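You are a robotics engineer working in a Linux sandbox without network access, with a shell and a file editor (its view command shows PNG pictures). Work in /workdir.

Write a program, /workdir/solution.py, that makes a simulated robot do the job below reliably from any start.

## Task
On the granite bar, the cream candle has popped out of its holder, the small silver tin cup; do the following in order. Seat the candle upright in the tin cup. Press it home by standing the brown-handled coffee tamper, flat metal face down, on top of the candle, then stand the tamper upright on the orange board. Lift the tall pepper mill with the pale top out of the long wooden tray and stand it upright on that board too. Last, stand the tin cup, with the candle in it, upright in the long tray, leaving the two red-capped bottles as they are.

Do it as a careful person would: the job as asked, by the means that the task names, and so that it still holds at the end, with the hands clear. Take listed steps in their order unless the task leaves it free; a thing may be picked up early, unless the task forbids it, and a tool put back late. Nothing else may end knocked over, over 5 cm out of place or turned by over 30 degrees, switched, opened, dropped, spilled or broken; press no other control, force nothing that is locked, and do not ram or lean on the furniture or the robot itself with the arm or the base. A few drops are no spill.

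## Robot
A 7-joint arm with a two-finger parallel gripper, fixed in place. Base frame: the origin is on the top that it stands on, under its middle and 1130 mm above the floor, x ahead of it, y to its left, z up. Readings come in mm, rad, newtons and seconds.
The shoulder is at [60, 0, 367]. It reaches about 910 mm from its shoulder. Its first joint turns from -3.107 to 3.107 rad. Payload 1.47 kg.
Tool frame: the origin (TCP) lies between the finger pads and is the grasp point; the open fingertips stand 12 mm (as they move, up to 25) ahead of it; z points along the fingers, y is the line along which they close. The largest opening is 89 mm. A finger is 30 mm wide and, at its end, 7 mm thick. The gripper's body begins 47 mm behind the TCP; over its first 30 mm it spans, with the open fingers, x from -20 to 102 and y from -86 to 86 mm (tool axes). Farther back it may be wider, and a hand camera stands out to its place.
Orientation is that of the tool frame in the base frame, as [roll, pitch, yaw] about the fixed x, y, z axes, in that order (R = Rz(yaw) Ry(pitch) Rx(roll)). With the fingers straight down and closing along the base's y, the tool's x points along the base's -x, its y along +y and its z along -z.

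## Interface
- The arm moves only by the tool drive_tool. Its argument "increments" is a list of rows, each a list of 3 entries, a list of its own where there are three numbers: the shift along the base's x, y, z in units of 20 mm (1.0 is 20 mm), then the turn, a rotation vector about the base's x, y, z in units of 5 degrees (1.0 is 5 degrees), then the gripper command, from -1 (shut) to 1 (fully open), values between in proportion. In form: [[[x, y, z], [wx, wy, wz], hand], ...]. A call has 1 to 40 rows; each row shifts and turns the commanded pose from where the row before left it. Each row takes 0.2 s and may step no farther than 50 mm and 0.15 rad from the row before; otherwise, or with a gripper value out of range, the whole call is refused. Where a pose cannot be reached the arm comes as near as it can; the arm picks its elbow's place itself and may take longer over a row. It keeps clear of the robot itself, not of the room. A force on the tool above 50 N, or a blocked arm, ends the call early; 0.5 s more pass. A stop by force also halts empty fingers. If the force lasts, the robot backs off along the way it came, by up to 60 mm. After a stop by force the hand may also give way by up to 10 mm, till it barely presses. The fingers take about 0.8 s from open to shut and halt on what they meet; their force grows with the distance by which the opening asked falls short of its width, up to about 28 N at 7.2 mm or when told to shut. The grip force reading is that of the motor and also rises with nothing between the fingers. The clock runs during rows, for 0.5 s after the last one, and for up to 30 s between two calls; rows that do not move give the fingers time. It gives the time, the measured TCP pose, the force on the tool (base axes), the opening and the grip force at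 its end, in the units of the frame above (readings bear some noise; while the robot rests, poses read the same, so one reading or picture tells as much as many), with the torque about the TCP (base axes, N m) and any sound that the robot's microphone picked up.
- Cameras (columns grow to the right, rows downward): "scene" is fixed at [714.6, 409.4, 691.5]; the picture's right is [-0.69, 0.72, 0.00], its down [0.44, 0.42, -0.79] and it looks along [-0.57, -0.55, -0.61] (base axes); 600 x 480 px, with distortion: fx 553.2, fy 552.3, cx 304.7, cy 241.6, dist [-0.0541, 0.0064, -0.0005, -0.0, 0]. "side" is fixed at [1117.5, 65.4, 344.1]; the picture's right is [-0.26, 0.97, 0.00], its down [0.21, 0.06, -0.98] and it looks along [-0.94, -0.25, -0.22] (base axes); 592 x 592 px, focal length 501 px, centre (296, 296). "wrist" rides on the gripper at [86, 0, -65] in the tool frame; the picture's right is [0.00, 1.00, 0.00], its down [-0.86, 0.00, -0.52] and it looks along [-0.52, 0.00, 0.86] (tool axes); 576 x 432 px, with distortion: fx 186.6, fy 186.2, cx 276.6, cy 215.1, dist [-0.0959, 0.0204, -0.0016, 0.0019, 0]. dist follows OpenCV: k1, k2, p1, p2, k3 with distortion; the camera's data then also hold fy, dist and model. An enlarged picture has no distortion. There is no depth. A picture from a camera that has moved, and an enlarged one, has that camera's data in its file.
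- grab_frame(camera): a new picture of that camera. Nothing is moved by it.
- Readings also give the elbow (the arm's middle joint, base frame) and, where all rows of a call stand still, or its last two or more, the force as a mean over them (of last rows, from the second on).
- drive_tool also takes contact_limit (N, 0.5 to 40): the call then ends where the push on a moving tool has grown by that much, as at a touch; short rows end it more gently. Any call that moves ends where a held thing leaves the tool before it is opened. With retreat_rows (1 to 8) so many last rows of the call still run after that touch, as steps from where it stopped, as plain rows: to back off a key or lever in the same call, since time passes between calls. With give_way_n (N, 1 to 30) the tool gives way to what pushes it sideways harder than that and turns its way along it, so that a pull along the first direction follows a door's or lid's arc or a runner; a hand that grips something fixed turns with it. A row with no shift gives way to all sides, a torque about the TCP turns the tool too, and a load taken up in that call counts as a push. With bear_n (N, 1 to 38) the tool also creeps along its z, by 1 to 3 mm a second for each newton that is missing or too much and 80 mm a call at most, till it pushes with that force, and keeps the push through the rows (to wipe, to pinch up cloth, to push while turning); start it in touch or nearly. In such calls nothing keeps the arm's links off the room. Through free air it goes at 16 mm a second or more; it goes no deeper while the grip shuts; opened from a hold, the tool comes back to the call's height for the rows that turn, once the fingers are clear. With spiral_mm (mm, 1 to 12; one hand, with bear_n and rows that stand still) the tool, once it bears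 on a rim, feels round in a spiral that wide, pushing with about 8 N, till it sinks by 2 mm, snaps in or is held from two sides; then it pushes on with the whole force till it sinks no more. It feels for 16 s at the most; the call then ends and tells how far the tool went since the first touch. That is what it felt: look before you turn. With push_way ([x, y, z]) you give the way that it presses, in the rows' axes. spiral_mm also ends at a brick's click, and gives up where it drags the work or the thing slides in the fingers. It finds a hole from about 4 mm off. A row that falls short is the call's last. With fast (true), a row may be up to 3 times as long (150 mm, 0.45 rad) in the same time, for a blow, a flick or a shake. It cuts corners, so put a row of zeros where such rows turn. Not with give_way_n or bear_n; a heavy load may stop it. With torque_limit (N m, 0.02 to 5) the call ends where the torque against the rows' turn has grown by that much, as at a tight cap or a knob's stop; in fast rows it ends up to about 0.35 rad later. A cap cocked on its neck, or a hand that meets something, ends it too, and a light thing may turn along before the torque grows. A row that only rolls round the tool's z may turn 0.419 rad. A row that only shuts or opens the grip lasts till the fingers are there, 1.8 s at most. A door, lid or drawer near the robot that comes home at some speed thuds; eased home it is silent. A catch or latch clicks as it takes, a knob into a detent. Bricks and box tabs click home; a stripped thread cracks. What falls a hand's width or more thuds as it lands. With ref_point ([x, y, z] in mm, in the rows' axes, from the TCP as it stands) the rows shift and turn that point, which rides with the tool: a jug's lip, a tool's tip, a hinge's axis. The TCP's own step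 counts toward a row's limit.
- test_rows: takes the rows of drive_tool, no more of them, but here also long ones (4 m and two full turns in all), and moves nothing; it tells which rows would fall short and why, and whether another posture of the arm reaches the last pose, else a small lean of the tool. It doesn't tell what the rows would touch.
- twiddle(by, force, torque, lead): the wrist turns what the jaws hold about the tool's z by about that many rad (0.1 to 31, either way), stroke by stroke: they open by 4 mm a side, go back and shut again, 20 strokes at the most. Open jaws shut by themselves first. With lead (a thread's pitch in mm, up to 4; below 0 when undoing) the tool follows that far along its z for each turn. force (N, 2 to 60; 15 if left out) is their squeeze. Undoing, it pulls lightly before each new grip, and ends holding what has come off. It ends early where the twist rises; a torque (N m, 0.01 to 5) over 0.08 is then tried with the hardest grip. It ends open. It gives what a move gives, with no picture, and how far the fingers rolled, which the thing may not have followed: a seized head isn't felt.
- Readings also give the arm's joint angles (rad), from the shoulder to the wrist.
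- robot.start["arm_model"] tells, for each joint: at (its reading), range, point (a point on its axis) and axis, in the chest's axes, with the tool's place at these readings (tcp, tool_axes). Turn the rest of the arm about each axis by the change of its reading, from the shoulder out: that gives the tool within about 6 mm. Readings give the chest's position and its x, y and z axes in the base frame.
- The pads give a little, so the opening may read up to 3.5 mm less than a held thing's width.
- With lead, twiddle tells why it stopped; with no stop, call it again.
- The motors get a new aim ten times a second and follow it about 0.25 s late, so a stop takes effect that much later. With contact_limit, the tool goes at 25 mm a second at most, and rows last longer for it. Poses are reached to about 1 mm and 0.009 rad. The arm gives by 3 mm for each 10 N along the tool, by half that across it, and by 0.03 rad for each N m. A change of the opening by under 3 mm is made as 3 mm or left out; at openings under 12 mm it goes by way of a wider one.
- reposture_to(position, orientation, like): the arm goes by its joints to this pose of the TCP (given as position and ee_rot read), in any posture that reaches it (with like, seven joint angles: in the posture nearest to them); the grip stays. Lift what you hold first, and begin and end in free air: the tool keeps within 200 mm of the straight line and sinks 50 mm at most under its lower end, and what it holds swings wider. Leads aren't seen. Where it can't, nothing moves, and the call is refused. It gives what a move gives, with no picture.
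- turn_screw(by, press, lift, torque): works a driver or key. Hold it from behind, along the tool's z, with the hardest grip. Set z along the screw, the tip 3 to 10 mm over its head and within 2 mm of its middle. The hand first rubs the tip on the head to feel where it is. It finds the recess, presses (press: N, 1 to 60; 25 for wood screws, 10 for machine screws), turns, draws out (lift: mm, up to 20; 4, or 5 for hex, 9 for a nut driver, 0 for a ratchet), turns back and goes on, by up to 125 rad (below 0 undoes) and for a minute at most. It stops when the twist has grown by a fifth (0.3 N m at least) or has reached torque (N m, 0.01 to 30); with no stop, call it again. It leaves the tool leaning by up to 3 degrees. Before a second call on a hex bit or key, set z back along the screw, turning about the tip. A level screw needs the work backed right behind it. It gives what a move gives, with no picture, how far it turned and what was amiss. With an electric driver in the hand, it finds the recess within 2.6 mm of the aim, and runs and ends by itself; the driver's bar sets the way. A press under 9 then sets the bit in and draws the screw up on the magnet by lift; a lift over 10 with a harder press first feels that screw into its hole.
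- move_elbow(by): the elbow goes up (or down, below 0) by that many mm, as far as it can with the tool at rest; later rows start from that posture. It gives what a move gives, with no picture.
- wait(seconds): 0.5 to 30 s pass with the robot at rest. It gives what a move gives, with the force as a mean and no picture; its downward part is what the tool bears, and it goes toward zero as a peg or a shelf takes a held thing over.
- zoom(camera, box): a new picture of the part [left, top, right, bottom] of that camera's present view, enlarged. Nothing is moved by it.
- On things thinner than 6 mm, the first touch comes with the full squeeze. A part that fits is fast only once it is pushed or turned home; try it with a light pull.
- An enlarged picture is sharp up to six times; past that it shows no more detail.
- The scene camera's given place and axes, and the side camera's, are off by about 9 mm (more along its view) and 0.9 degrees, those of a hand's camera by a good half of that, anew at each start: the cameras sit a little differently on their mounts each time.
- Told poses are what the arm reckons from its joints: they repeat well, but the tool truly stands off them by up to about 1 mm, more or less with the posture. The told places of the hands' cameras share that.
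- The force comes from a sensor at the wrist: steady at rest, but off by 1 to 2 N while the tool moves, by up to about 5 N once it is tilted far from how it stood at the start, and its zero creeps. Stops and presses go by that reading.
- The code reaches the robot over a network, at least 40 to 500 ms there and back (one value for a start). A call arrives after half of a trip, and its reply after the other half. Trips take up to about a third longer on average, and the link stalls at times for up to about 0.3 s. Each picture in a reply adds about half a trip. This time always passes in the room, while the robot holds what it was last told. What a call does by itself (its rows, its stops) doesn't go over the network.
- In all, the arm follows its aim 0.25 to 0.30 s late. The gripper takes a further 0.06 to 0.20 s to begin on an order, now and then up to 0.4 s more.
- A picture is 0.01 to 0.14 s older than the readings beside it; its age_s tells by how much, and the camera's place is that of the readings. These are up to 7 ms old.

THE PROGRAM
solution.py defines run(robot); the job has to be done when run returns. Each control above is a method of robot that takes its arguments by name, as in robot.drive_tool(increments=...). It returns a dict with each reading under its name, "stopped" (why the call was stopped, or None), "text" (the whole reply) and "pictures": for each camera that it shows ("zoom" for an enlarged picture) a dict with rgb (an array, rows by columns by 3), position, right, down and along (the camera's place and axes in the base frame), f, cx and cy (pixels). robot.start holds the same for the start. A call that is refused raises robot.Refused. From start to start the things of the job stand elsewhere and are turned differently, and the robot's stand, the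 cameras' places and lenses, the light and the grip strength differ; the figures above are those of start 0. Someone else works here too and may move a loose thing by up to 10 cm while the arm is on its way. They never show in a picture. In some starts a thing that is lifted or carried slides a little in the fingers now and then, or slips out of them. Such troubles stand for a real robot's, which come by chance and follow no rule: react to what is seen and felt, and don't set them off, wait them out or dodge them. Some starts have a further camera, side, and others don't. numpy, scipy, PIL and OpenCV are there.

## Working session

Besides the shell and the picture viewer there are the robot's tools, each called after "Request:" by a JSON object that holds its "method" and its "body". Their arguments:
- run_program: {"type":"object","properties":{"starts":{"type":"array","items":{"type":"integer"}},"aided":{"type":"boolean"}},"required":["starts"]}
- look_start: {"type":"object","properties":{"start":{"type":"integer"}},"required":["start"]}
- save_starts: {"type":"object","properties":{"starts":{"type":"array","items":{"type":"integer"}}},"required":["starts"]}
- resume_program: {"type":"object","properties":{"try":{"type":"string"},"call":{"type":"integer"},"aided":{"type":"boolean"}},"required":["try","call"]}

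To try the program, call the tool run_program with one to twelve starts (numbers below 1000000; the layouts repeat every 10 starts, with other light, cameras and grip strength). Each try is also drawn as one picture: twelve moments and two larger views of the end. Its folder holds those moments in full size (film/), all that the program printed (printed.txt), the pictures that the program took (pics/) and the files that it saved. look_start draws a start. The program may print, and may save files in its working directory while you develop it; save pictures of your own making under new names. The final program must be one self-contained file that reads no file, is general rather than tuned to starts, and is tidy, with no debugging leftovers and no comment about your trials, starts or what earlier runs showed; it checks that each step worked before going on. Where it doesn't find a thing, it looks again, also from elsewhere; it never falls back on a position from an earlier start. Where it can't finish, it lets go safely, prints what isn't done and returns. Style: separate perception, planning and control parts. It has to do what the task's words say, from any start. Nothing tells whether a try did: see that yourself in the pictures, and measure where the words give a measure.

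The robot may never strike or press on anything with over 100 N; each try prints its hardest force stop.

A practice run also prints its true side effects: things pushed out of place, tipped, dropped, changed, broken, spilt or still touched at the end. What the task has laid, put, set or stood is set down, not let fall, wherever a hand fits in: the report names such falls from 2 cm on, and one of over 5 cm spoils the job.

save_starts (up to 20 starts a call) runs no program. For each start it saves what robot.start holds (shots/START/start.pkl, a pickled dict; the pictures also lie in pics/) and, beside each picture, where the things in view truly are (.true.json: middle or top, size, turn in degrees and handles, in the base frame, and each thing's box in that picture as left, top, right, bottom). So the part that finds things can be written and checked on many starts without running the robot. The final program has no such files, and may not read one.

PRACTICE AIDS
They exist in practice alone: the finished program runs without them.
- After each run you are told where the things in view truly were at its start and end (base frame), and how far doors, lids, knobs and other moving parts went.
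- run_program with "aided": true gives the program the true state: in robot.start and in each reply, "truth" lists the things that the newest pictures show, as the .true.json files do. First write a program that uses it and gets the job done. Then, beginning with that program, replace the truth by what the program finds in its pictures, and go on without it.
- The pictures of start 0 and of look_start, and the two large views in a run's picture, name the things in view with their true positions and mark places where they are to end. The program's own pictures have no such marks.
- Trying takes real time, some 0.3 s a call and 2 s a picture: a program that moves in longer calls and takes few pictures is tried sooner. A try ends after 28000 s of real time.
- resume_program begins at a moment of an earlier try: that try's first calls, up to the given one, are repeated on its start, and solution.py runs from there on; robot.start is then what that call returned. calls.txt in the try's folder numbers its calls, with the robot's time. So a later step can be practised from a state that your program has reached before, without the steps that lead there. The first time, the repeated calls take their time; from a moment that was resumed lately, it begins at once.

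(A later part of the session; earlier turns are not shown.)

```bash
cd /workdir && cat src/c_eyes.py && cat src/d_planning.py
```

```text
class Scene:
    """What is known of the bar and of where the things on it are."""

    def __init__(self):
        self.bar, self.poses = None, {}

    def bodies(self, without=()):
        """Everything that stands up from the bar, as (shape, pose)."""
        return ROBOT_PARTS + [body for body in self.poses.items() if body[0] is not BOARD and body[0] not in without]

    def ground(self, points):
        """The height at which a thing would stand at these points."""
        heights = np.zeros(points.shape[:-1])
        for shape in (BOARD, TRAY):
            if shape in self.poses:
                pose = self.poses[shape]
                heights = np.where(shape.inset(pose, points) > 0, shape.floor_height(pose), heights)
        return heights

    def grounded(self, points):
        return points * [1, 1, 0] + self.ground(points)[..., None] * UP

    def stands_on(self, shape, support):
        pose, under = self.poses[shape], self.poses[support]
        return (tilt(pose) < 0.12 and support.inset(under, pose[:3]) > shape.radius
                and abs(shape.lowest(pose) - support.floor_height(under)) < 8)

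    def tamper_on_candle(self):
        return TAMPER in self.poses and TAMPER.lowest(self.poses[TAMPER]) > CANDLE.height


class Eyes:
    """Takes pictures with the hand camera and keeps the scene up to date with them."""
    FOUND, STILL_THERE = 0.42, 0.3

    def __init__(self, robot, arm, scene):
        self.robot, self.arm, self.scene = robot, arm, scene
        self.mount = np.zeros(6)

    def look(self):
        balls = np.vstack([finger_balls(self.arm.opening), PALM_BALLS])
        balls[:, :3] = self.arm.stance[:3] + balls[:, :3] @ tool_axes(self.arm.stance).T
        view = View(self.robot.grab_frame(camera="wrist")["pictures"]["wrist"], self.mount, balls)
        if self.scene.bar:
            view.balance(self.scene.bar.points[self.scene.bar.granite])
        return view

    def enlarge(self, view, shape, pose):
        """An enlarged view of this thing, taken from where the hand took the given view."""
        pixels = view.project(shape.facets(pose).reshape(-1, 3))[0]
        margin, size = 22 * view.scale(pose[:3]), np.array(view.logs.shape[1::-1])
        low = np.clip(pixels.min(0) - margin, 0, size - 60)
        high = np.clip(pixels.max(0) + margin, low + 60, size)
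        reply = self.robot.zoom(camera="wrist", box=[int(v) for v in (*low, *high)])
        close = View(reply["pictures"]["zoom"], self.mount, view.hand)
        close.granite = view.granite
        return close

    def map_bar(self, views):
        calibrate(views, self.mount)
        self.scene.bar = bar = BarMap(views)
        for view in views:
            view.balance(bar.points[bar.granite])

    def _finder(self, shape, views, by_colour=False):
        return Finder(shape, views, self.scene.bodies(without=[shape]), by_colour)

    def _rest_poses(self, shape, fallen):
        """Every way in which this thing might rest on the bar."""
        flat = isinstance(shape, Oblong)
        places = lattice(*SURVEYED, 10 if flat or fallen else 5).reshape(-1, 3)
        places = places[self.scene.bar.inset(places) > (-5 if fallen else -30)]
        if not (flat or fallen):
            poses = shape.standing(self.scene.grounded(places))
            for bottle in BOTTLES:
                if bottle is not shape and bottle in self.scene.poses:
                    poses = poses[bottle.level_distance(self.scene.poses[bottle], poses) > 15]
            on_candle = poses + np.r_[UP * FILLED_CUP.height, 0, 0, 0]
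            return np.vstack([poses, on_candle]) if shape is TAMPER else poses
        turns = np.arange(24) * np.pi / (24 if flat or shape is CANDLE else 12)
        places, headings = np.repeat(places, len(turns), 0), np.tile(turns, len(places))
        if fallen:
            return shape.lying(self.scene.grounded(places), headings)
        return np.c_[places + UP * (shape.height / 2 + MAT_THICKNESS * (shape is TRAY)), level(headings)]

    def _propped_poses(self, shape):
        """Poses in which a fallen thing might lean in or on the cup or the tray."""
        random, poses = np.random.default_rng(0), []
        for prop in (CUP, FILLED_CUP, TRAY):
            if prop is not shape and prop in self.scene.poses:
                reach = prop.size + shape.size / 2
                some = np.c_[self.scene.poses[prop][:3] + random.uniform(-reach, reach, (80000, 3)),
                             unit(random.normal(size=(80000, 3)) + UP * 0.7)]
                some[:, 2] += random.uniform(0, 65, len(some)) - shape.lowest(some)
                poses.append(some[some[:, 5] > -0.4])
        return np.vstack(poses) if poses else self._rest_poses(shape, fallen=True)

    def find(self, shape, views, may_have_fallen):
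        """Search the whole bar for a thing; tells whether it was found."""
        finder = self._finder(shape, views, by_colour=True)
        pose, score = finder.search(self._rest_poses(shape, fallen=False), level_moves)
        dlog("find", shape.name, pose, score, terr(shape, pose))  #DEV
        if may_have_fallen:
            for poses, moves_of, doubt in ((self._rest_poses(shape, fallen=True), level_moves, 0.07),
                                           (self._propped_poses(shape), free_moves, 0.12)):
                if score < 0.58:
                    other, better = finder.search(poses, moves_of, keep=6)
                    dlog("    or", other, better, terr(shape, other))  #DEV
                    if better - doubt > score:
                        pose, score = other, better - doubt
        if score > self.FOUND:
            self.scene.poses[shape] = pose
        return score > self.FOUND

    def find_cup_and_candle(self, views, may_have_fallen):
        """Find the two as one thing, else each by itself; tells whether that worked."""
        poses = self.scene.poses
        if self.scene.tamper_on_candle():
            under = FILLED_CUP.standing(self.scene.grounded(poses[TAMPER][:3]))
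            poses[FILLED_CUP] = self._finder(FILLED_CUP, views).search_near(under)[0]
        elif not poses.keys() & {CUP, CANDLE, FILLED_CUP} and self.find(FILLED_CUP, views, may_have_fallen):
            filled = poses.pop(FILLED_CUP)
            bare = np.r_[FILLED_CUP.point(filled, CUP.height / 2), filled[3:]]
            scores = [self._finder(shape, views).search_near(pose)[1] for shape, pose in ((FILLED_CUP, filled), (CUP, bare))]
            dlog("   filled/bare", scores)  #DEV
            if scores[0] > scores[1] - 0.06:
                poses[FILLED_CUP] = filled
        return FILLED_CUP in poses or all([shape in poses or self.find(shape, views, may_have_fallen)
                                           for shape in (CANDLE, CUP)])

    def find_all(self, views, may_have_fallen):
        """Search for all things whose places aren't known; gives the names of those that don't show."""
        missing = [shape.name for shape in (BOARD, TRAY, *BOTTLES, MILL, TAMPER) if shape not in self.scene.poses
                   and not self.find(shape, views, may_have_fallen and shape in (MILL, TAMPER))]
        return missing + ([] if self.find_cup_and_candle(views, may_have_fallen) else ["cup or the candle"])

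    def _confirm(self, finder, leeway):
        """Where a thing is now, provided that this is close to where it was."""
        known = self.scene.poses[finder.shape]
        pose, score = finder.search_near(known)
        dlog("  refit", finder.shape.name, score, np.linalg.norm(pose[:3] - known[:3]), terr(finder.shape, pose))  #DEV
        if score < self.STILL_THERE or np.linalg.norm(pose[:3] - known[:3]) > leeway:
            raise Setback(f"the {finder.shape.name} is not where it was")
        return pose

    def measure(self, shape, view):
        """Measure a thing closely, in an enlarged picture."""
        close = self.enlarge(view, shape, self.scene.poses[shape])
        self.scene.poses[shape] = self._confirm(self._finder(shape, [close]), leeway=20)

    def check_scene(self, view, without=()):
        """Make sure that all that this view shows well is still where it was."""
        for shape, known in self.scene.poses.items():
            if shape not in without and np.linalg.norm((known[:3] - view.eye)[:2]) < 1.3 * (view.eye[2] - known[2]):
                finder = self._finder(shape, [view])
                if finder.share_shown(known) > 0.55:
                    self._confirm(finder, leeway=13)

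    def watch_load(self, load, view):
        """Compare a held thing with its first picture, and note how it sits in the fingers now."""
        slip, agreement = track_slip(load, self.arm.stance, view, self.scene.bodies([load.shape]))
        dlog("load", load.shape.name, slip, agreement, terr(load.shape, load.pose(self.arm.stance, slip)))  #DEV
        if agreement < self.STILL_THERE:
            raise Setback(f"the {load.shape.name} has shifted in the fingers")
        load.slip = slip


# ===================================================================== planning

TRAVEL_HEIGHT = 350.0
STANDOFF = 75.0
CARRY_GAP = 12.0
LEG = 140.0
MAX_TWIST = 2.4
IMPOSSIBLE = 1e4


@dataclass
class Hold:
    """Where a thing is gripped: the height on it, how far the fingertips go past that, and its width there."""
    height: float
    depth: float
    width: float

    @property
    def opening(self):
        return min(self.width + 28, FULL_OPENING)


HOLDS = {CANDLE: Hold(70, 20, 44), CUP: Hold(50, 25, 69), FILLED_CUP: Hold(50, 25, 69),
         TAMPER: Hold(72, 29, 39.5), MILL: Hold(215, 25, 63)}
FALLEN_HOLDS = {CANDLE: Hold(45, 12, 44), CUP: Hold(48, 18, 69), FILLED_CUP: Hold(48, 18, 69),
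                TAMPER: Hold(72, 13, 39.5), MILL: Hold(185, 18, 63)}


def has_fallen(pose):
    return tilt(pose) > 0.7


def hold_for(shape, pose):
    return (FALLEN_HOLDS if has_fallen(pose) else HOLDS)[shape]


def backed(stance, distance):
    """The stance drawn back along the fingers."""
    stance = np.array(stance)
    stance[..., :3] -= tool_axes(stance)[..., 2] * distance
    return stance


def raised(stance, height=TRAVEL_HEIGHT):
    stance = np.array(stance)
    stance[..., 2] = np.maximum(stance[..., 2], height)
    return stance


def way_in(stance):
    """The stances from travel height down to this one."""
    back = backed(stance, 2 * STANDOFF)
    return [raised(back), back, backed(stance, STANDOFF), stance]


def arc(start, end):
    """Stances on a way that swings round the arm's column."""
    shares = np.linspace(0, 1, 2 + int(abs(bearing(end) - bearing(start)) // 0.25))[1:, None]
    radius, angle = (one + shares * (other - one) for one, other in (
        [np.linalg.norm(stance[:2] - SHOULDER[:2]) for stance in (start, end)], (bearing(start), bearing(end))))
    stances = start + shares * (end - start)
    stances[:, :2] = SHOULDER[:2] + radius * level(angle[:, 0])[:, :2]
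    return list(stances)


def grasp_stance(shape, pose, attitude):
    """The stance, with this heading, roll and lean, at which the fingers shut on a thing."""
    hold = hold_for(shape, pose)
    stance = np.concatenate([np.broadcast_to(shape.point(pose, hold.height), np.shape(attitude)), attitude], -1)
    return backed(stance, fingertip(hold.width) - hold.depth)


def standing_stance(load, foot, heading):
    """The stance, with this heading, at which a load stands upright on this point."""
    stance = np.zeros(np.shape(heading) + (6,))
    stance[..., 3], stance[..., 4:] = heading, roll_and_lean(load.seat()[3:])
    stance[..., :3] = foot - load.shape.point(load.pose(stance), 0)
    return stance


class Planner:
    """Chooses grasps, places and ways that keep the hand and its load clear of all else."""

    def __init__(self, scene):
        self.scene = scene

    def cramp(self, stances, opening, without):
        """A cost for each stance that grows as the hand nears things, fixtures or the wrist's limits."""
        balls = np.vstack([finger_balls(opening), PALM_BALLS[[0, 6, 7, 13]], BODY_BALLS])
        axes = tool_axes(stances)
        ahead = axes[..., 2]
        wrist = stances[..., :3] - 247 * ahead
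        to_elbow = unit(SHOULDER + UP * 290 - wrist)
        knuckle = wrist + 76 * unit(to_elbow - ahead * (to_elbow * ahead).sum(-1, keepdims=True))
        centres = np.concatenate([stances[..., None, :3] + balls[:, :3] @ np.swapaxes(axes, -1, -2),
                                  np.stack([knuckle, knuckle + 100 * to_elbow], -2)], -2)
        radii = np.r_[balls[:, 3], 55, 50]
        things = np.min([shape.distance(pose, centres) for shape, pose in self.scene.bodies(without)], 0) - radii
        cost = 0
        for gaps, least, wanted in ((things, 1, 8 + 0.8 * radii), (centres[..., 2] - radii, 1, 0.6 * radii),
                                    (self.scene.bar.room(centres) - radii, 10, 50 + radii)):
            cost = cost + (np.maximum(wanted - gaps, 0) ** 2).sum(-1) / 200
            cost = cost + IMPOSSIBLE * np.ceil(np.maximum(least - gaps.min(-1), 0))
        twist = np.abs(stances[..., 3] - bearing(stances))
        folded = np.maximum(280 - np.linalg.norm((wrist - SHOULDER)[..., :2], axis=-1), 0)
        return cost + (folded / 55) ** 2 + 0.1 * twist ** 2 + IMPOSSIBLE * (twist > MAX_TWIST)

    def _approach_cost(self, stances, opening, without):
        along = [stances, backed(stances, 35), backed(stances, STANDOFF), backed(stances, 2 * STANDOFF)]
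        along += [(along[-1] + raised(along[-1])) / 2]
        return np.max([self.cramp(some, opening, without) for some in along], 0)

    def grasps(self, shape, goal):
        """Stances at which to grip a thing that is to stand on the goal, the best first."""
        pose, without = self.scene.poses[shape], [shape]
        hold = hold_for(shape, pose)
        if tilt(pose) > 0.15:
            headings = np.arctan2(pose[4], pose[3]) + np.array([0, np.pi])
        else:
            headings = np.arange(24) * np.pi / 12
        headings = bearing(pose) + wrap(headings - bearing(pose))
        attitudes = np.array([(h, 0, lean) for h in headings for lean in np.radians(np.arange(-60, 61, 10))])
        stances = grasp_stance(shape, pose, attitudes)
        costs = self._approach_cost(stances, hold.opening, without) + 4 * np.abs(attitudes[:, 2])
        body = np.vstack([PALM_BALLS, BODY_BALLS])
        ranked = []
        for k in np.argsort(costs)[:60]:
            load = Load(shape, pose, stances[k], hold.width)
            if costs[k] < IMPOSSIBLE and (shape.distance(load.seat(), body[:, :3]) - body[:, 3]).min() > 2:
                ranked.append((costs[k] + self._placings(load, goal, stances[k, 3], without)[1].min(), k))
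        dlog("grasps", [(round(float(c), 1), np.round(np.degrees(attitudes[k])).tolist()) for c, k in sorted(ranked)[:3]])  #DEV
        return [stances[k] for cost, k in sorted(ranked) if cost < IMPOSSIBLE]

    def _placings(self, load, goal, heading, without):
        turns = np.arange(-18, 19) * np.pi / 12
        stances = standing_stance(load, goal, heading + turns)
        costs = self._approach_cost(stances, min(load.opening + 10, FULL_OPENING), without)
        return stances, costs + 0.3 * np.abs(turns) + 4 * np.square(stances[:, 4:]).sum(1)

    def placings(self, load, goal, heading):
        """Stances at which to stand a load on the goal, the best first."""
        stances, costs = self._placings(load, goal, heading, [load.shape])
        dlog("placings", costs.min(), np.degrees(stances[costs.argmin(), 3:]))  #DEV
        return [stances[k] for k in np.argsort(costs) if costs[k] < IMPOSSIBLE]

    def _skim(self, load, stances):
        """These stances at the height at which load and fingers just clear what is under them, and a cost for each."""
        held = load.shape.balls(load.seat())
        balls = np.vstack([held, finger_balls(load.opening)])
        centres = stances[..., None, :3] + balls[:, :3] @ np.swapaxes(tool_axes(stances), -1, -2)
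        bottoms = centres[..., 2] - balls[:, 3]
        bottoms[..., :len(held)] = load.shape.lowest(load.pose(stances))[..., None]
        floors = np.full(bottoms.shape, BOARD.height + CARRY_GAP)
        cost = (np.maximum(70 - self.scene.bar.inset(centres[..., 0, :]), 0) / 30) ** 2
        cost += (np.maximum(60 + load.shape.radius - self.scene.bar.room(centres[..., 0, :]), 0) / 4) ** 2
        for shape, pose in self.scene.bodies([load.shape]):
            gaps = shape.level_distance(pose, centres) - balls[:, 3]
            top = shape.highest(pose) + WICK
            floors = np.where(gaps < 8, np.maximum(floors, top + CARRY_GAP), floors)
            cost += (np.clip(30 - gaps[..., :len(held)].min(-1), 0, 30) / 15) ** 2
        lift = (floors - bottoms).max(-1)
        return stances + lift[..., None] * np.r_[UP, 0, 0, 0], cost + ((bottoms[..., 0] + lift) / 40) ** 2

    def carry_legs(self, load, start, end):
        """A low way for a load to over a stance, round things rather than over them, as level and upright legs."""
        def ways(bends, count):
            knots = np.repeat(np.linspace(start, end, 4)[None], len(bends), 0)
            knots[:, 1:3, [0, 1, 3]] += bends.reshape(-1, 2, 3) * [1, 1, 0.004]
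            shares = np.linspace(0, 3, 3 * count + 1)
            return np.maximum(1 - np.abs(shares[:, None] - np.arange(4)), 0) @ knots

        def strides(stances):
            return np.linalg.norm(np.diff(stances, axis=-2) * [1, 1, 0, 50, 150, 150], axis=-1)

        def merit(bends):
            stances, cost = self._skim(load, ways(bends, 8))
            cost = 1 + cost + np.minimum(self.cramp(stances, load.opening, [load.shape]), 300)
            steps = strides(stances)
            return -((cost[:, 1:] + cost[:, :-1]) * steps).sum(1) - 0.01 * np.square(steps).sum(1)

        span = np.linalg.norm((end - start)[:2])
        bends = climb(merit, np.zeros(6), 0.25 * span, rounds=7, batch=64)[0] if span > 30 else np.zeros(6)
        way = self._skim(load, ways(bends[None], 2 + int(strides(ways(bends[None], 1)).max() // 10))[0])[0]
        if self.cramp(way, load.opening, [load.shape]).max() > 3 * IMPOSSIBLE:
            raise Setback(f"there is no clear way for the {load.shape.name}")
        legs, last = [], start
        for flat in np.split(way, np.flatnonzero(np.abs(np.diff(way[:, 2])) > 6) + 1):
            if legs and flat[0, 2] < last[2]:
                last = raised(flat[0], last[2])
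                legs[-1] = np.vstack([legs[-1], last])
            legs.append([np.r_[last[:2], flat[0, 2], last[3:]]])
            legs += np.array_split(flat, 1 + int(strides(flat).sum() // LEG))
            last = flat[-1]
        return legs

    def _room(self, points, without):
        """The level distance from points to the nearest low thing and to the nearest tall one."""
        low, tall = np.full(len(points), 1000.0), self.scene.bar.room(points) - 40
        for shape, pose in self.scene.bodies(without):
            gaps = tall if shape.highest(pose) > 150 else low
            np.minimum(gaps, shape.level_distance(pose, points), out=gaps)
        return low, tall

    def _crowding(self, shape, points, without):
        low, tall = self._room(points, without)
        return (np.maximum(shape.radius + 60 - low, 0) ** 2 + 0.3 * np.maximum(140 - tall, 0) ** 2
                + np.maximum(90 - self.scene.bar.inset(points), 0) ** 2) / 10

    def board_spot(self, shape):
        """A roomy place well within the board. The tamper keeps to the side away from the mill's way."""
        poses = self.scene.poses
        points = self.scene.grounded(lattice(poses[BOARD] - 160, poses[BOARD] + 160, 5).reshape(-1, 3))
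        points = points[BOARD.inset(poses[BOARD], points) > shape.radius + 28]
        cost = self._crowding(shape, points, [shape])
        if shape is MILL:
            cost += np.maximum(190 - FILLED_CUP.level_distance(poses[FILLED_CUP], points), 0) ** 2 / 50
            cost += np.maximum(170 - self.scene.bar.inset(points), 0) - BOARD.inset(poses[BOARD], points)
        else:
            cost -= 0.3 * MILL.level_distance(poses[MILL], points)
        return points[cost.argmin()]

    def tray_spot(self):
        """The roomiest place on the tray's middle line."""
        tray = self.scene.poses[TRAY]
        points = self.scene.grounded(tray[:3] + np.outer(np.arange(-110, 111), tray[3:]))
        to_end = TRAY.half[0] - TRAY.wall - np.abs(np.arange(-110, 111))
        room = np.minimum(to_end, self._room(points, [FILLED_CUP])[1] - 10)
        if room.max() < CUP.radius:
            raise Setback("there is no room for the cup in the tray")
        return points[room.argmax()]

    def free_spot(self, shape, near):
        """A clear, level place near this point, rather off the board, on which to stand a thing for a while."""
        points = self.scene.grounded(lattice(near - 300, near + 301, 10).reshape(-1, 3))
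        points = points[np.abs(BOARD.inset(self.scene.poses[BOARD], points)) > shape.radius + 5]
        cost = self._crowding(shape, points, [shape]) + np.linalg.norm((points - near[:3])[:, :2], axis=1)
        cost += 200 * (points[:, 2] > 0) * (shape is not MILL)
        return points[cost.argmin()]
```

```bash
cd /workdir && cat src/b_perception.py && cat src/dev.py && cat ed.py sb.sh lg.sh
```

```text
# =================================================================== perception

SURVEYED = (-60, -800), (640, 700)
COLOURS = {  # ranges of log brightness, log red/green and log green/blue, relative to the granite
    "cream": ((0.25, 3.0), (-0.14, 0.16), (-0.10, 0.32)),
    "pale": ((-0.05, 3.0), (-0.03, 0.24), (0.07, 0.50)),
    "brown": ((-1.1, 0.7), (0.18, 0.75), (0.02, 0.48)),
    "orange": ((-0.2, 1.0), (0.26, 0.70), (0.40, 1.20)),
    "red": ((-0.7, 1.2), (0.60, 2.50), (-0.50, 0.22)),
    "dark": ((-5.0, -0.6), (-2.0, 2.0), (-2.0, 2.0)),
    "metal": ((-1.0, 3.0), (-0.28, 0.12), (-0.35, 0.14)),
}


def lookup(image, pixels):
    """Interpolated values at an array of pixels (rows of points); zero off the picture."""
    pixels = pixels.astype(np.float32)
    return np.concatenate([cv2.remap(image, pixels[k:k + 30000], None, cv2.INTER_LINEAR)
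                           for k in range(0, len(pixels), 30000)])


def blur(image, sigma):
    return cv2.GaussianBlur(image, (0, 0), sigma)


class View:
    """A picture of the hand camera. All views share one mount: the camera's shift and turn on the hand."""

    def __init__(self, picture, mount, hand):
        self.logs = np.log(picture["rgb"].astype(np.float32) + 4)
        self.mount, self.hand = mount, hand
        self.focal = np.array([picture["f"], picture.get("fy", picture["f"])])
        self.centre = np.array([picture["cx"], picture["cy"]]) - 0.5
        self.lens = np.array(picture.get("dist", np.zeros(5)))
        self.told_eye = np.array(picture["position"])
        self.told_axes = Rotation.from_matrix(np.column_stack([picture[k] for k in ("right", "down", "along")]))
        self.granite = np.median(self.logs, (0, 1))
        self.settle()

    def settle(self):
        """Take up the present estimate of the mount."""
        self.eye = self.told_eye + self.told_axes.apply(self.mount[:3])
        self.axes = (self.told_axes * Rotation.from_rotvec(self.mount[3:])).as_matrix()
        self._maps = {}

    def _kept(self, key, make):
        if key not in self._maps:
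            self._maps[key] = make()
        return self._maps[key]

    def project(self, points):
        """Pixels and depths; what is far out of the field of view lands off the picture."""
        seen = (points - self.eye) @ self.axes
        depth = np.maximum(seen[..., 2], 1e-3)
        x, y = np.clip(seen[..., 0] / depth, -3, 3), np.clip(seen[..., 1] / depth, -3, 3)
        if self.lens.any():
            k1, k2, p1, p2, k3 = self.lens
            r2 = x * x + y * y
            held = np.minimum(r2, 5)
            gain = 1 + held * (k1 + held * (k2 + held * k3)) + 2 * (p1 * y + p2 * x)
            x, y = x * gain + p2 * r2, y * gain + p1 * r2
        return np.stack([x, y], -1) * self.focal + self.centre, depth

    def scale(self, point):
        """Pixels to the mm at this point."""
        return self.focal[0] / np.linalg.norm(point - self.eye)

    def balance(self, granite_points):
        """Take the granite's colour as the reference, to be rid of exposure and colour cast."""
        pixels, depth = self.project(granite_points[:, None])
        shown = lookup(self.cover([]), pixels) > depth
        if shown.sum() > 30:
            self.granite = np.median(lookup(self.logs, pixels)[shown], 0)

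    def colour(self, name):
        """How well each pixel has this colour, from 0 to 1."""
        def make():
            red, green, blue = cv2.split(blur(self.logs, 0.8) - self.granite.astype(np.float32))
            fit = np.ones_like(red)
            for value, (low, high), soft in zip((red, red - green, green - blue), COLOURS[name], (0.3, 0.1, 0.1)):
                fit *= np.clip(np.minimum(value - low, high - value) / soft + 0.5, 0, 1)
            return fit * self._plainness() if name in ("metal", "cream") else fit
        return self._kept(name, make)

    def _plainness(self):
        """1 where the granite's dark specks are absent."""
        size = int(np.clip(5 * self.focal[0] / self.eye[2], 2, 15))
        grey = blur(self.logs.mean(2), 0.25 * size)
        specks = cv2.morphologyEx(grey, cv2.MORPH_BLACKHAT, np.ones((2 * size + 1,) * 2, np.uint8))
        return np.clip(1.5 - blur(np.minimum(specks, 0.15), size) / 0.06, 0, 1)

    def edges(self, sigma):
        """The direction across the edge at each pixel, as a vector of twice its angle, shorter for faint edges."""
        sigma = 0.7 * 1.5 ** max(0, round(np.log(sigma / 0.7) / np.log(1.5)))

        def make():
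            red, green, blue = cv2.split(blur(self.logs, sigma))
            image = cv2.merge([green, 2 * (red - green), 1.5 * (green - blue)])
            dx, dy = (cv2.Sobel(image, -1, *order, scale=sigma / 8) for order in ((1, 0), (0, 1)))
            xx, yy, xy = (dx * dx).sum(2), (dy * dy).sum(2), (dx * dy).sum(2)
            strength = np.sqrt(xx + yy) + 1e-6
            return np.dstack([xx - yy, 2 * xy]) / (strength * (strength + 0.03))[..., None]
        return self._kept(sigma, make)

    def cover(self, bodies):
        """For each pixel, the depth past which the hand or these (shape, pose) hide things."""
        depths = self._kept("hand", self._hand_cover)
        for shape, pose in bodies:
            depths = np.minimum(depths, self._kept((shape, *pose), lambda: self._body_cover(shape, pose)))
        return depths

    def _hand_cover(self):
        depths = np.full(self.logs.shape[:2], 3000, np.float32)
        for pixel, depth, radius in zip(*self.project(self.hand[:, :3]), self.hand[:, 3]):
            if depth > 15:
                cv2.circle(depths, tuple(map(int, pixel)), int((radius + 3) * self.focal[0] / depth), 0, -1)
        return depths

    def _body_cover(self, shape, pose):
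        depths = np.full(self.logs.shape[:2], 3000, np.float32)
        pixels, depth = self.project(shape.facets(pose))
        corners, middles = np.round(pixels).astype(np.int32), depth.mean(1)
        for k in np.argsort(-middles):
            if depth[k].min() > 15:
                cv2.fillConvexPoly(depths, corners[k], middles[k] - 2)
        return depths

    def speckle(self, points):
        """The fine pattern of the picture laid out on a grid of the bar's plane, and where it shows."""
        pixels, depth = self.project(points)
        grey = lookup(self.logs.mean(2), pixels)
        shown = ndimage.minimum_filter(lookup(self.cover([]), pixels) > depth, 9)
        return (blur(grey, 1) - blur(grey, 4)) * shown, shown


def match_speckle(first, second, reach, step=1.5, half=16):
    """Pairs of rays, each in its camera's axes, along which two views see the same bit of granite."""
    between = (first.eye + second.eye)[:2] / 2
    points = lattice(between - 330, between + 330, step)
    (one, shown), (other, shown_too) = first.speckle(points), second.speckle(points)
    usable = ndimage.minimum_filter(shown & shown_too, 2 * half + 1)
    wide, pairs = half + reach, []
    for i, j in itertools.product(range(wide, min(points.shape[:2]) - wide, 24), repeat=2):
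        patch = one[i - half:i + half + 1, j - half:j + half + 1]
        if not usable[i, j] or np.median(np.abs(patch)) < 0.03:
            continue
        fit = cv2.matchTemplate(other[i - wide:i + wide + 1, j - wide:j + wide + 1], patch, cv2.TM_CCOEFF_NORMED)
        p, q = np.unravel_index(fit.argmax(), fit.shape)
        if fit[p, q] > 0.7 and 0 < min(p, q) and max(p, q) < 2 * reach:
            fine = [(a - c) / (2 * (a - 2 * b + c) - 1e-9) for a, b, c in (fit[p - 1:p + 2, q], fit[p, q - 1:q + 2])]
            shift = np.array([p - reach + fine[0], q - reach + fine[1], 0]) * step
            pairs.append([(points[i, j] - first.eye) @ first.axes, (points[i, j] + shift - second.eye) @ second.axes])
    return np.reshape(pairs, (-1, 2, 3))


def calibrate(views, mount):
    """Adjust the mount so that all views agree on where the granite's specks lie."""
    def ground(view, rays, guess):
        eye = view.told_eye + view.told_axes.apply(guess[:3])
        rays = (view.told_axes * Rotation.from_rotvec(guess[3:])).apply(rays)
        return eye[:2] - rays[:, :2] * eye[2] / rays[:, 2:]

    def misfit(guess, matches):
        gaps = [(ground(a, rays[:, 0], guess) - ground(b, rays[:, 1], guess)).ravel() for a, b, rays in matches]
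        return np.concatenate(gaps + [0.3 * guess / expected])

    expected = np.array([4, 4, 6, 0.008, 0.008, 0.008])
    for reach, tolerance in ((22, 2.0), (3, 0.5)):
        matches = [(a, b, match_speckle(a, b, reach)) for a, b in itertools.combinations(views, 2)]
        matches = [match for match in matches if len(match[2])]
        mount[:] = least_squares(misfit, mount, loss="cauchy", f_scale=tolerance, x_scale=expected, args=(matches,)).x
        for view in views:
            view.settle()


class BarMap:
    """Where the bar's top is, and where big fixtures such as the microwave stand on it."""
    STEP = 6

    def __init__(self, views):
        self.points = lattice(*SURVEYED, self.STEP)
        self.granite = self._granite(views)
        top = np.zeros(self.granite.shape, np.uint8)
        if not self.granite.any():
            raise Setback("the bar's top is not to be seen")
        cv2.fillConvexPoly(top, cv2.convexHull(cv2.findNonZero(self.granite.astype(np.uint8))), 1)
        self._inset = (ndimage.distance_transform_edt(top) - ndimage.distance_transform_edt(1 - top)) * self.STEP
        self._room = np.full(top.shape, 1000.0)

    def _granite(self, views):
        """Granite is where two views show the same speckle in the bar's plane."""
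        fine = lattice(*SURVEYED, self.STEP / 4)
        patterns = [np.clip(view.speckle(fine)[0], -0.08, 0.08) for view in views]
        found = np.zeros(fine.shape[:2], bool)
        for a, b in itertools.combinations(patterns, 2):
            found |= blur(a * b, 5) > 0.3 * blur(a * a + b * b, 5) + 0.0004
        return ndimage.binary_opening(found[::4, ::4], np.ones((6, 6)))

    def find_fixtures(self, views, bodies):
        """A fixture is a big patch that is dark in every view in which no known body hides it."""
        dark, bright = np.zeros_like(self.granite), self.granite.copy()
        for view in views:
            pixels, depth = view.project(self.points)
            shown = lookup(cv2.erode(view.cover(bodies), np.ones((7, 7))), pixels) > 2900
            darkness = lookup(blur(view.colour("dark"), 1.5), pixels)
            dark |= shown & (darkness >= 0.6)
            bright |= shown & (darkness < 0.3)
        clear = np.min([shape.distance(pose, self.points) for shape, pose in bodies], 0) > 50
        ahead = self.points[..., 0] > SHOULDER[0]
        self.fixtures = ndimage.binary_opening(
            ndimage.binary_closing(dark & ~bright, iterations=3) & clear & ahead, np.ones((7, 7)))
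        if self.fixtures.any():
            self._room = self.STEP * (ndimage.distance_transform_edt(~self.fixtures)
                                      - ndimage.distance_transform_edt(self.fixtures))

    def _read(self, values, points):
        cells = np.moveaxis((points[..., :2] - SURVEYED[0]) / self.STEP, -1, 0)
        return ndimage.map_coordinates(values, cells.reshape(2, -1), order=1, mode="nearest").reshape(cells.shape[1:])

    def inset(self, points):
        """How far points lie within the bar's edge."""
        return self._read(self._inset, points)

    def room(self, points):
        """The level distance to the nearest fixture."""
        return self._read(self._room, points)


class Finder:
    """Fits one shape to a few views, by the direction of edges along its outline and, if asked, by its colours."""
    STAGES = (2.5, 1.0, 0.4)

    def __init__(self, shape, views, others, by_colour):
        self.shape, self.views, self.by_colour = shape, views, by_colour
        self.covers = [view.cover(others) for view in views]

    def share_shown(self, pose):
        """The largest share of the outline that any of the views could show."""
        shares = []
        for view, cover in zip(self.views, self.covers):
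            points, _, weights = self.shape.outline(pose[None], view.eye)
            pixels, depth = view.project(points)
            shares.append((weights * (lookup(cover, pixels) > depth)).sum() / (weights.sum() + 1e-6))
        return max(shares)

    def colour_score(self, poses):
        total, count = np.zeros(len(poses)), np.ones(len(poses))
        for view, cover in zip(self.views, self.covers):
            for points, colour in self.shape.patches(poses, view.eye):
                pixels, depth = view.project(points)
                shown = lookup(cover, pixels) > depth
                total += (lookup(view.colour(colour), pixels) * shown).sum(1)
                count += (0.9 * shown + 0.1).sum(1)
        return total / count

    def edge_score(self, poses, coarseness):
        total, length = np.zeros(len(poses)), np.full(len(poses), 1e-6)
        for view, cover in zip(self.views, self.covers):
            points, steps, weights = self.shape.outline(poses, view.eye)
            pixels, depth = view.project(points)
            du, dv = np.moveaxis(unit(view.project(points + 0.1 * steps)[0] - pixels), -1, 0)
            weights = weights * np.linalg.norm(np.cross(steps, unit(points - view.eye)), axis=-1)
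            shown = lookup(cover, pixels) > depth
            field = lookup(view.edges(coarseness * view.scale(poses[0, :3])), pixels)
            total += (weights * shown * (field[..., 0] * (dv * dv - du * du) - field[..., 1] * 2 * du * dv)).sum(1)
            length += (weights * (0.85 * shown + 0.15)).sum(1)
        return total / length

    def score(self, poses, coarseness):
        edges = self.edge_score(poses, coarseness)
        if not self.by_colour:
            return edges
        colour = self.colour_score(poses)
        return (edges + 0.15 * colour) * np.minimum(0.4 + 1.2 * colour, 1)

    def refine(self, pose, moves, stages=STAGES):
        """The best pose near this one and its score; moves are the likely errors, one to a row."""
        def moved(amounts):
            poses = pose + amounts @ moves
            return np.c_[poses[:, :3], unit(poses[:, 3:])]

        best, score = np.zeros(len(moves)), 0.0
        for coarseness in stages:
            best, score = climb(lambda tries: self.score(moved(tries), coarseness) - 0.004 * np.square(tries).sum(1),
                                best, 0.4 * coarseness, rounds=2 + len(moves) // 2, batch=16 * (len(moves) + 1))
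        return moved(best[None])[0], score

    def search(self, poses, moves_of, keep=4, stages=STAGES):
        """The best fit that starts from any of these poses, and its score."""
        if self.by_colour:
            colours = [self.colour_score(part) for part in np.array_split(poses, len(poses) // 20000 + 1)]
            poses = poses[np.argsort(-np.concatenate(colours))[:3000]]
        scores = np.concatenate([self.score(part, stages[0]) for part in np.array_split(poses, len(poses) // 1000 + 1)])
        poses, fits = poses[np.argsort(-scores)], []
        while len(poses) and len(fits) < keep:
            fits.append(self.refine(poses[0], moves_of(poses[0]), stages))
            poses = poses[np.linalg.norm((poses - poses[0]) * [1, 1, 1, 40, 40, 40], axis=1) > 18]
        return max(fits, key=lambda fit: fit[1])

    def search_near(self, pose):
        """The best fit close to this pose or, if that is poor, within a hand's width; and its score."""
        def around(reach, step):
            return pose + np.pad(lattice((-reach, -reach), (reach + 1, reach + 1), step).reshape(-1, 3), ((0, 0), (0, 3)))

        close = self.search(around(7.5, 1.5), level_moves, keep=1, stages=self.STAGES[1:])
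        wide = close if close[1] > 0.5 else self.search(around(36, 3), level_moves, keep=2)
        return wide if wide[1] > close[1] + 0.12 else close


def track_slip(load, stance, view, others):
    """How a held thing has slipped since its first picture, and how well the two pictures then agree."""
    first_view, first_pose = load.first_look
    net = first_view.project(load.shape.near_side(first_pose[None], first_view.eye))[0]
    spacing = np.linalg.norm(np.gradient(net, axis=1), axis=-1).reshape(1, -1)
    covers = {some: cv2.erode(some.cover(others), np.ones((11, 11))) for some in (first_view, view)}

    def pattern(some, poses, sigma):
        pixels, depth = some.project(load.shape.near_side(poses, some.eye).reshape(len(poses), -1, 3))
        field = lookup(some.edges(sigma), pixels)
        return field - field.mean(1, keepdims=True), lookup(covers[some], pixels) > depth

    def agreement(slips, sigma):
        old, shown = pattern(first_view, first_pose[None], sigma)
        new, still_shown = pattern(view, load.pose(stance, slips), sigma)
        weights = np.sqrt(spacing * (shown & still_shown))[..., None]
        old, new = (unit((field * weights).reshape(len(slips), -1)) for field in (old, new))
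        return (old * new).sum(1) - np.abs(slips - load.slip) @ [0.003, 0.006, 0.006]

    slides = np.c_[np.arange(-12, 35), np.tile(load.slip[1:], (47, 1))]
    rough = climb(lambda slips: agreement(slips, 3), slides[agreement(slides, 3).argmax()], 2.5, rounds=3, batch=48)[0]
    return climb(lambda slips: agreement(slips, 1.5), rough, 1.0, rounds=3, batch=48)


def level_moves(pose, shift=4.0):
    """Errors of a thing that rests on a known level: shifts, and a turn unless it stands upright."""
    moves = [np.r_[shift, 0, 0, 0, 0, 0], np.r_[0, shift, 0, 0, 0, 0]]
    if abs(pose[5]) < 0.99:
        moves.append(np.r_[0, 0, 0, np.cross(UP, pose[3:]) * shift / 60])
    return np.array(moves)


def free_moves(pose, shift=4.0):
    """Errors of a thing that may lie any way."""
    return np.vstack([np.eye(3, 6) * shift, np.c_[np.zeros((2, 3)), swing(UP, pose[3:]).T[:2] * shift / 35]])


# ---------------------------------------------------------------- dev harness
import pickle as _pickle, time as _time, traceback as _tb
_LOG = open('log.txt', 'w', buffering=1)
def dlog(*a):
    print(*[np.round(x, 2) if isinstance(x, (np.ndarray, float, np.floating)) else x for x in a], file=_LOG)
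class _Spy:
    NAMES = ['candle', 'tin cup', 'tamper', 'pepper pot', 'orange board', 'wooden tray']
    STD = ('clock','position','ee_rot','ft_force','moment','grip_width','gripper_force','joint angles','elbow','chest position','chest axes',"joints allow a turn about the tool's z of",'mean force')
    def __init__(s, robot):
        s._r = robot; s.start = robot.start; s.Refused = robot.Refused; s.rec = []; s.truth = {}; s.seen = {}; s.n = 0
        s._note('start', {}, robot.start)
    def _note(s, name, kw, rep):
        slim = dict(rep); slim['pictures'] = {c: {k: v for k, v in p.items() if k != 'rgb'} for c, p in rep.get('pictures', {}).items()}
        for t in rep.get('truth') or []: s.truth[t['name']] = t
        s.rec.append((name, kw, slim, dict(s.truth)))
        if 'position' in rep:
            extra = [l[:110] for l in rep['text'].split('\n') if l.split(':')[0] not in s.STD]
            dlog(' #%d' % s.n, name[:6], len(kw.get('increments', [])), {k: v for k, v in kw.items() if k != 'increments'} or '', 't', rep['clock'], rep['position'], 'F', rep.get('mean force', rep['ft_force']), 'w', rep['grip_width'], rep['gripper_force'], extra or '')
        elif name == 'test_rows':
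            dlog(' #%d' % s.n, 'test', rep['text'][:150].replace('\n', ' | '))
        for n in s.NAMES:
            t = s.truth.get(n)
            if t:
                k = (t['centre'], t['tilt'])
                if s.seen.get(n) != k: dlog('      T', n, *k); s.seen[n] = k
    def __getattr__(s, name):
        def call(**kw):
            s.n += 1
            try:
                rep = getattr(s._r, name)(**kw)
            except s.Refused as e:
                dlog(' #%d' % s.n, name, 'REFUSED', e); s.rec.append((name, kw, str(e), dict(s.truth))); raise
            s._note(name, kw, rep)
            return rep
        return call
_run = run
def run(robot):
    global SPY
    SPY = _Spy(robot); t = _time.process_time()
    try:
        _run(SPY)
    except BaseException:
        dlog(_tb.format_exc()); raise
    finally:
        dlog('cpu', _time.process_time() - t)
        _pickle.dump(SPY.rec, open('rec.pkl', 'wb'))
_TN = {'candle': 'candle', 'tin cup': 'tin cup', 'tamper': 'tamper', 'pepper mill': 'pepper pot', 'orange board': 'orange board', 'long tray': 'wooden tray'}
def terr(shape, pose):
    t = SPY.truth.get(_TN.get(shape.name))
    if shape is FILLED_CUP: t = SPY.truth.get('tin cup'); pose = FILLED_CUP.point(pose, 25.3)
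    return '' if not t else 'ERR %s' % np.round(pose[:3] - t['centre'], 1)
np.set_printoptions(suppress=True, linewidth=200)
def sub(p,old,new,end=None):
    s=open(p).read()
    if end=='EOF': old=s[s.index(old):]
    elif end: old=s[s.index(old):s.index(end,s.index(old))]
    assert s.count(old)==1,(s.count(old),old)
    open(p,'w').write(s.replace(old,new))
A,B,C,D,E,F=['src/'+n+'.py' for n in 'a_models b_perception c_eyes d_planning e_control f_job'.split()]
#!/bin/bash
# context before each setback: sb.sh dir nlines [which]
awk -v n=$2 -v w=${3:-0} '{a[NR]=$0} /=== SETBACK/{k++; if(w==0||w==k){for(i=NR-n;i<=NR;i++) print substr(a[i],1,215); print "-----"}}' $1/log.txt
#!/bin/bash
# brief view of a run's logs
for d in "$@"; do echo "== $d"; grep -E "^===|Traceback|Error|^cpu|left the tool|heard" $d/log.txt | cut -c1-${W:-150}; done
```

```bash
cd /workdir && ./lg.sh runs/010_start17 && ./sb.sh runs/010_start17 16 | cut -c1-200
```

```text
== runs/010_start17
=== STEP seat the candle in the cup
 #41 drive_ 8  t 121.2 [457.4, -153.9, 146.3] F [0.1, -0.2, 0.2] w 5.9 2.0 ['stopped in row 4: the held thing left the tool; the commanded pose is now
=== SETBACK stopped in row 4: the held thing left the tool
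=== STEP seat the candle in the cup
 #72 drive_ 8  t 191.3 [455.7, -126.1, 147.4] F [-0.1, -0.6, -0.1] w 28.4 1.8 ['stopped in row 8: the held thing left the tool; the commanded pose is 
=== SETBACK stopped in row 8: the held thing left the tool
=== STEP seat the candle in the cup
=== STEP press the candle home with the tamper
=== STEP stand the pepper mill on the board
=== STEP stand the cup in the tray
cpu 109.26
 #34 test every row is in reach
 #35 drive_ 4  t 113.9 [449.1, -79.9, 91.4] F [0.2, -0.2, -0.9] w 44.0 20.9 
      T candle [450.0, -80.0, 52.0] 0
load candle [ 0.29  0.54 -0.01] 0.79 ERR [-0.4 -0.1 -0.5]
  refit tin cup 0.62 1.05 ERR [-0.3 -0.5  0.3]
 #37 drive_ 5  t 116.4 [454.4, -116.9, 96.3] F [0.0, -0.2, -0.7] w 44.0 19.9 
      T candle [455.0, -117.0, 57.0] 0
load candle [0.02 0.58 0.01] 0.8 ERR [ 0.  -0.1 -0.3]
  refit tin cup 0.68 0.32 ERR [0.1 0.2 0.3]
 #39 drive_ 6  t 119.0 [454.1, -116.7, 146.9] F [0.1, -0.3, -1.0] w 44.0 21.2 
      T candle [455.0, -117.0, 107.0] 0
load candle [0.34 1.04 0.43] 0.71 ERR [ 0.   0.3 -0. ]
  refit tin cup 0.67 1.67 ERR [-1.4  0.2  0.3]
 #41 drive_ 8  t 121.2 [457.4, -153.9, 146.3] F [0.1, -0.2, 0.2] w 5.9 2.0 ['stopped in row 4: the held thing left the tool; the commanded pose is now the measured one']
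      T candle [456.0, -126.0, 35.0] 0
      T tin cup [461.0, -188.0, 25.0] 0
=== SETBACK stopped in row 4: the held thing left the tool
-----
 #61 test every row is in reach
 #62 drive_ 7  t 175.2 [454.3, -126.2, 350.2] F [0.0, -0.5, 0.1] w 88.8 0.1 
 #63 drive_ 1  t 176.4 [454.6, -126.4, 350.1] F [-0.07, -0.55, 0.01] w 72.1 0.0 
  refit orange board 0.83 0.94 ERR [ 0.4 -0.   0. ]
  refit pepper mill 0.57 0.66 ERR [-1. -0.  0.]
  refit candle 0.69 0.56 ERR [-0.3 -0.4  0. ]
  refit tin cup 0.7 3.65 ERR [-3.  -1.5  0.3]
 #65 drive_ 10  t 179.9 [455.2, -125.7, 148.9] F [-0.1, -0.6, -0.1] w 72.1 0.1 
  refit tin cup 0.73 0.37 ERR [ 0.1 -0.2  0.3]
  refit candle 0.73 0.71 ERR [-0.5  0.2  0. ]
 #68 drive_ 18 {'contact_limit': 6} t 185.4 [455.6, -125.9, 74.2] F [0.0, -0.4, 0.0] w 72.1 0.2 
 #69 drive_ 1  t 187.4 [455.6, -125.9, 74.5] F [-0.06, -0.42, 0.2] w 44.0 20.7 
placings 0.88 [-60.     0.     0.23]
 #71 test every row is in reach
 #72 drive_ 8  t 191.3 [455.7, -126.1, 147.4] F [-0.1, -0.6, -0.1] w 28.4 1.8 ['stopped in row 8: the held thing left the tool; the commanded pose is now the measured one']
      T candle [447.0, -128.0, 35.0] 0
=== SETBACK stopped in row 8: the held thing left the tool
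-----
```

```bash
cd /workdir && W=130 ./lg.sh runs/010_start{4,10,11,12,15} ; ls runs/010_start15 runs/010_start15/film
```

```text
== runs/010_start4
=== STEP seat the candle in the cup
=== STEP press the candle home with the tamper
=== SETBACK the tamper slid in the fingers
=== STEP press the candle home with the tamper
=== STEP stand the pepper mill on the board
=== STEP stand the cup in the tray
cpu 85.34
== runs/010_start10
=== STEP seat the candle in the cup
=== STEP press the candle home with the tamper
=== STEP stand the pepper mill on the board
=== STEP stand the cup in the tray
cpu 57.39
== runs/010_start11
=== STEP seat the candle in the cup
=== STEP press the candle home with the tamper
=== STEP stand the pepper mill on the board
=== STEP stand the cup in the tray
=== SETBACK the cup with the candle slid in the fingers
=== STEP stand the cup in the tray
cpu 72.01
== runs/010_start12
=== STEP seat the candle in the cup
=== STEP press the candle home with the tamper
=== SETBACK the tamper is not where it was
=== STEP press the candle home with the tamper
=== STEP stand the pepper mill on the board
=== STEP stand the cup in the tray
cpu 72.22
== runs/010_start15
=== STEP seat the candle in the cup
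=== STEP press the candle home with the tamper
=== STEP stand the pepper mill on the board
=== STEP stand the cup in the tray
cpu 64.8
runs/010_start15:
calls.txt
film
film.png
log.txt
pics
printed.txt
rec.pkl
solution.py

runs/010_start15/film:
00_0s.png
01_21s.png
02_64s.png
03_103s.png
04_124s.png
05_148s.png
06_177s.png
07_211s.png
08_251s.png
09_295s.png
10_349s.png
11_397s.png
```

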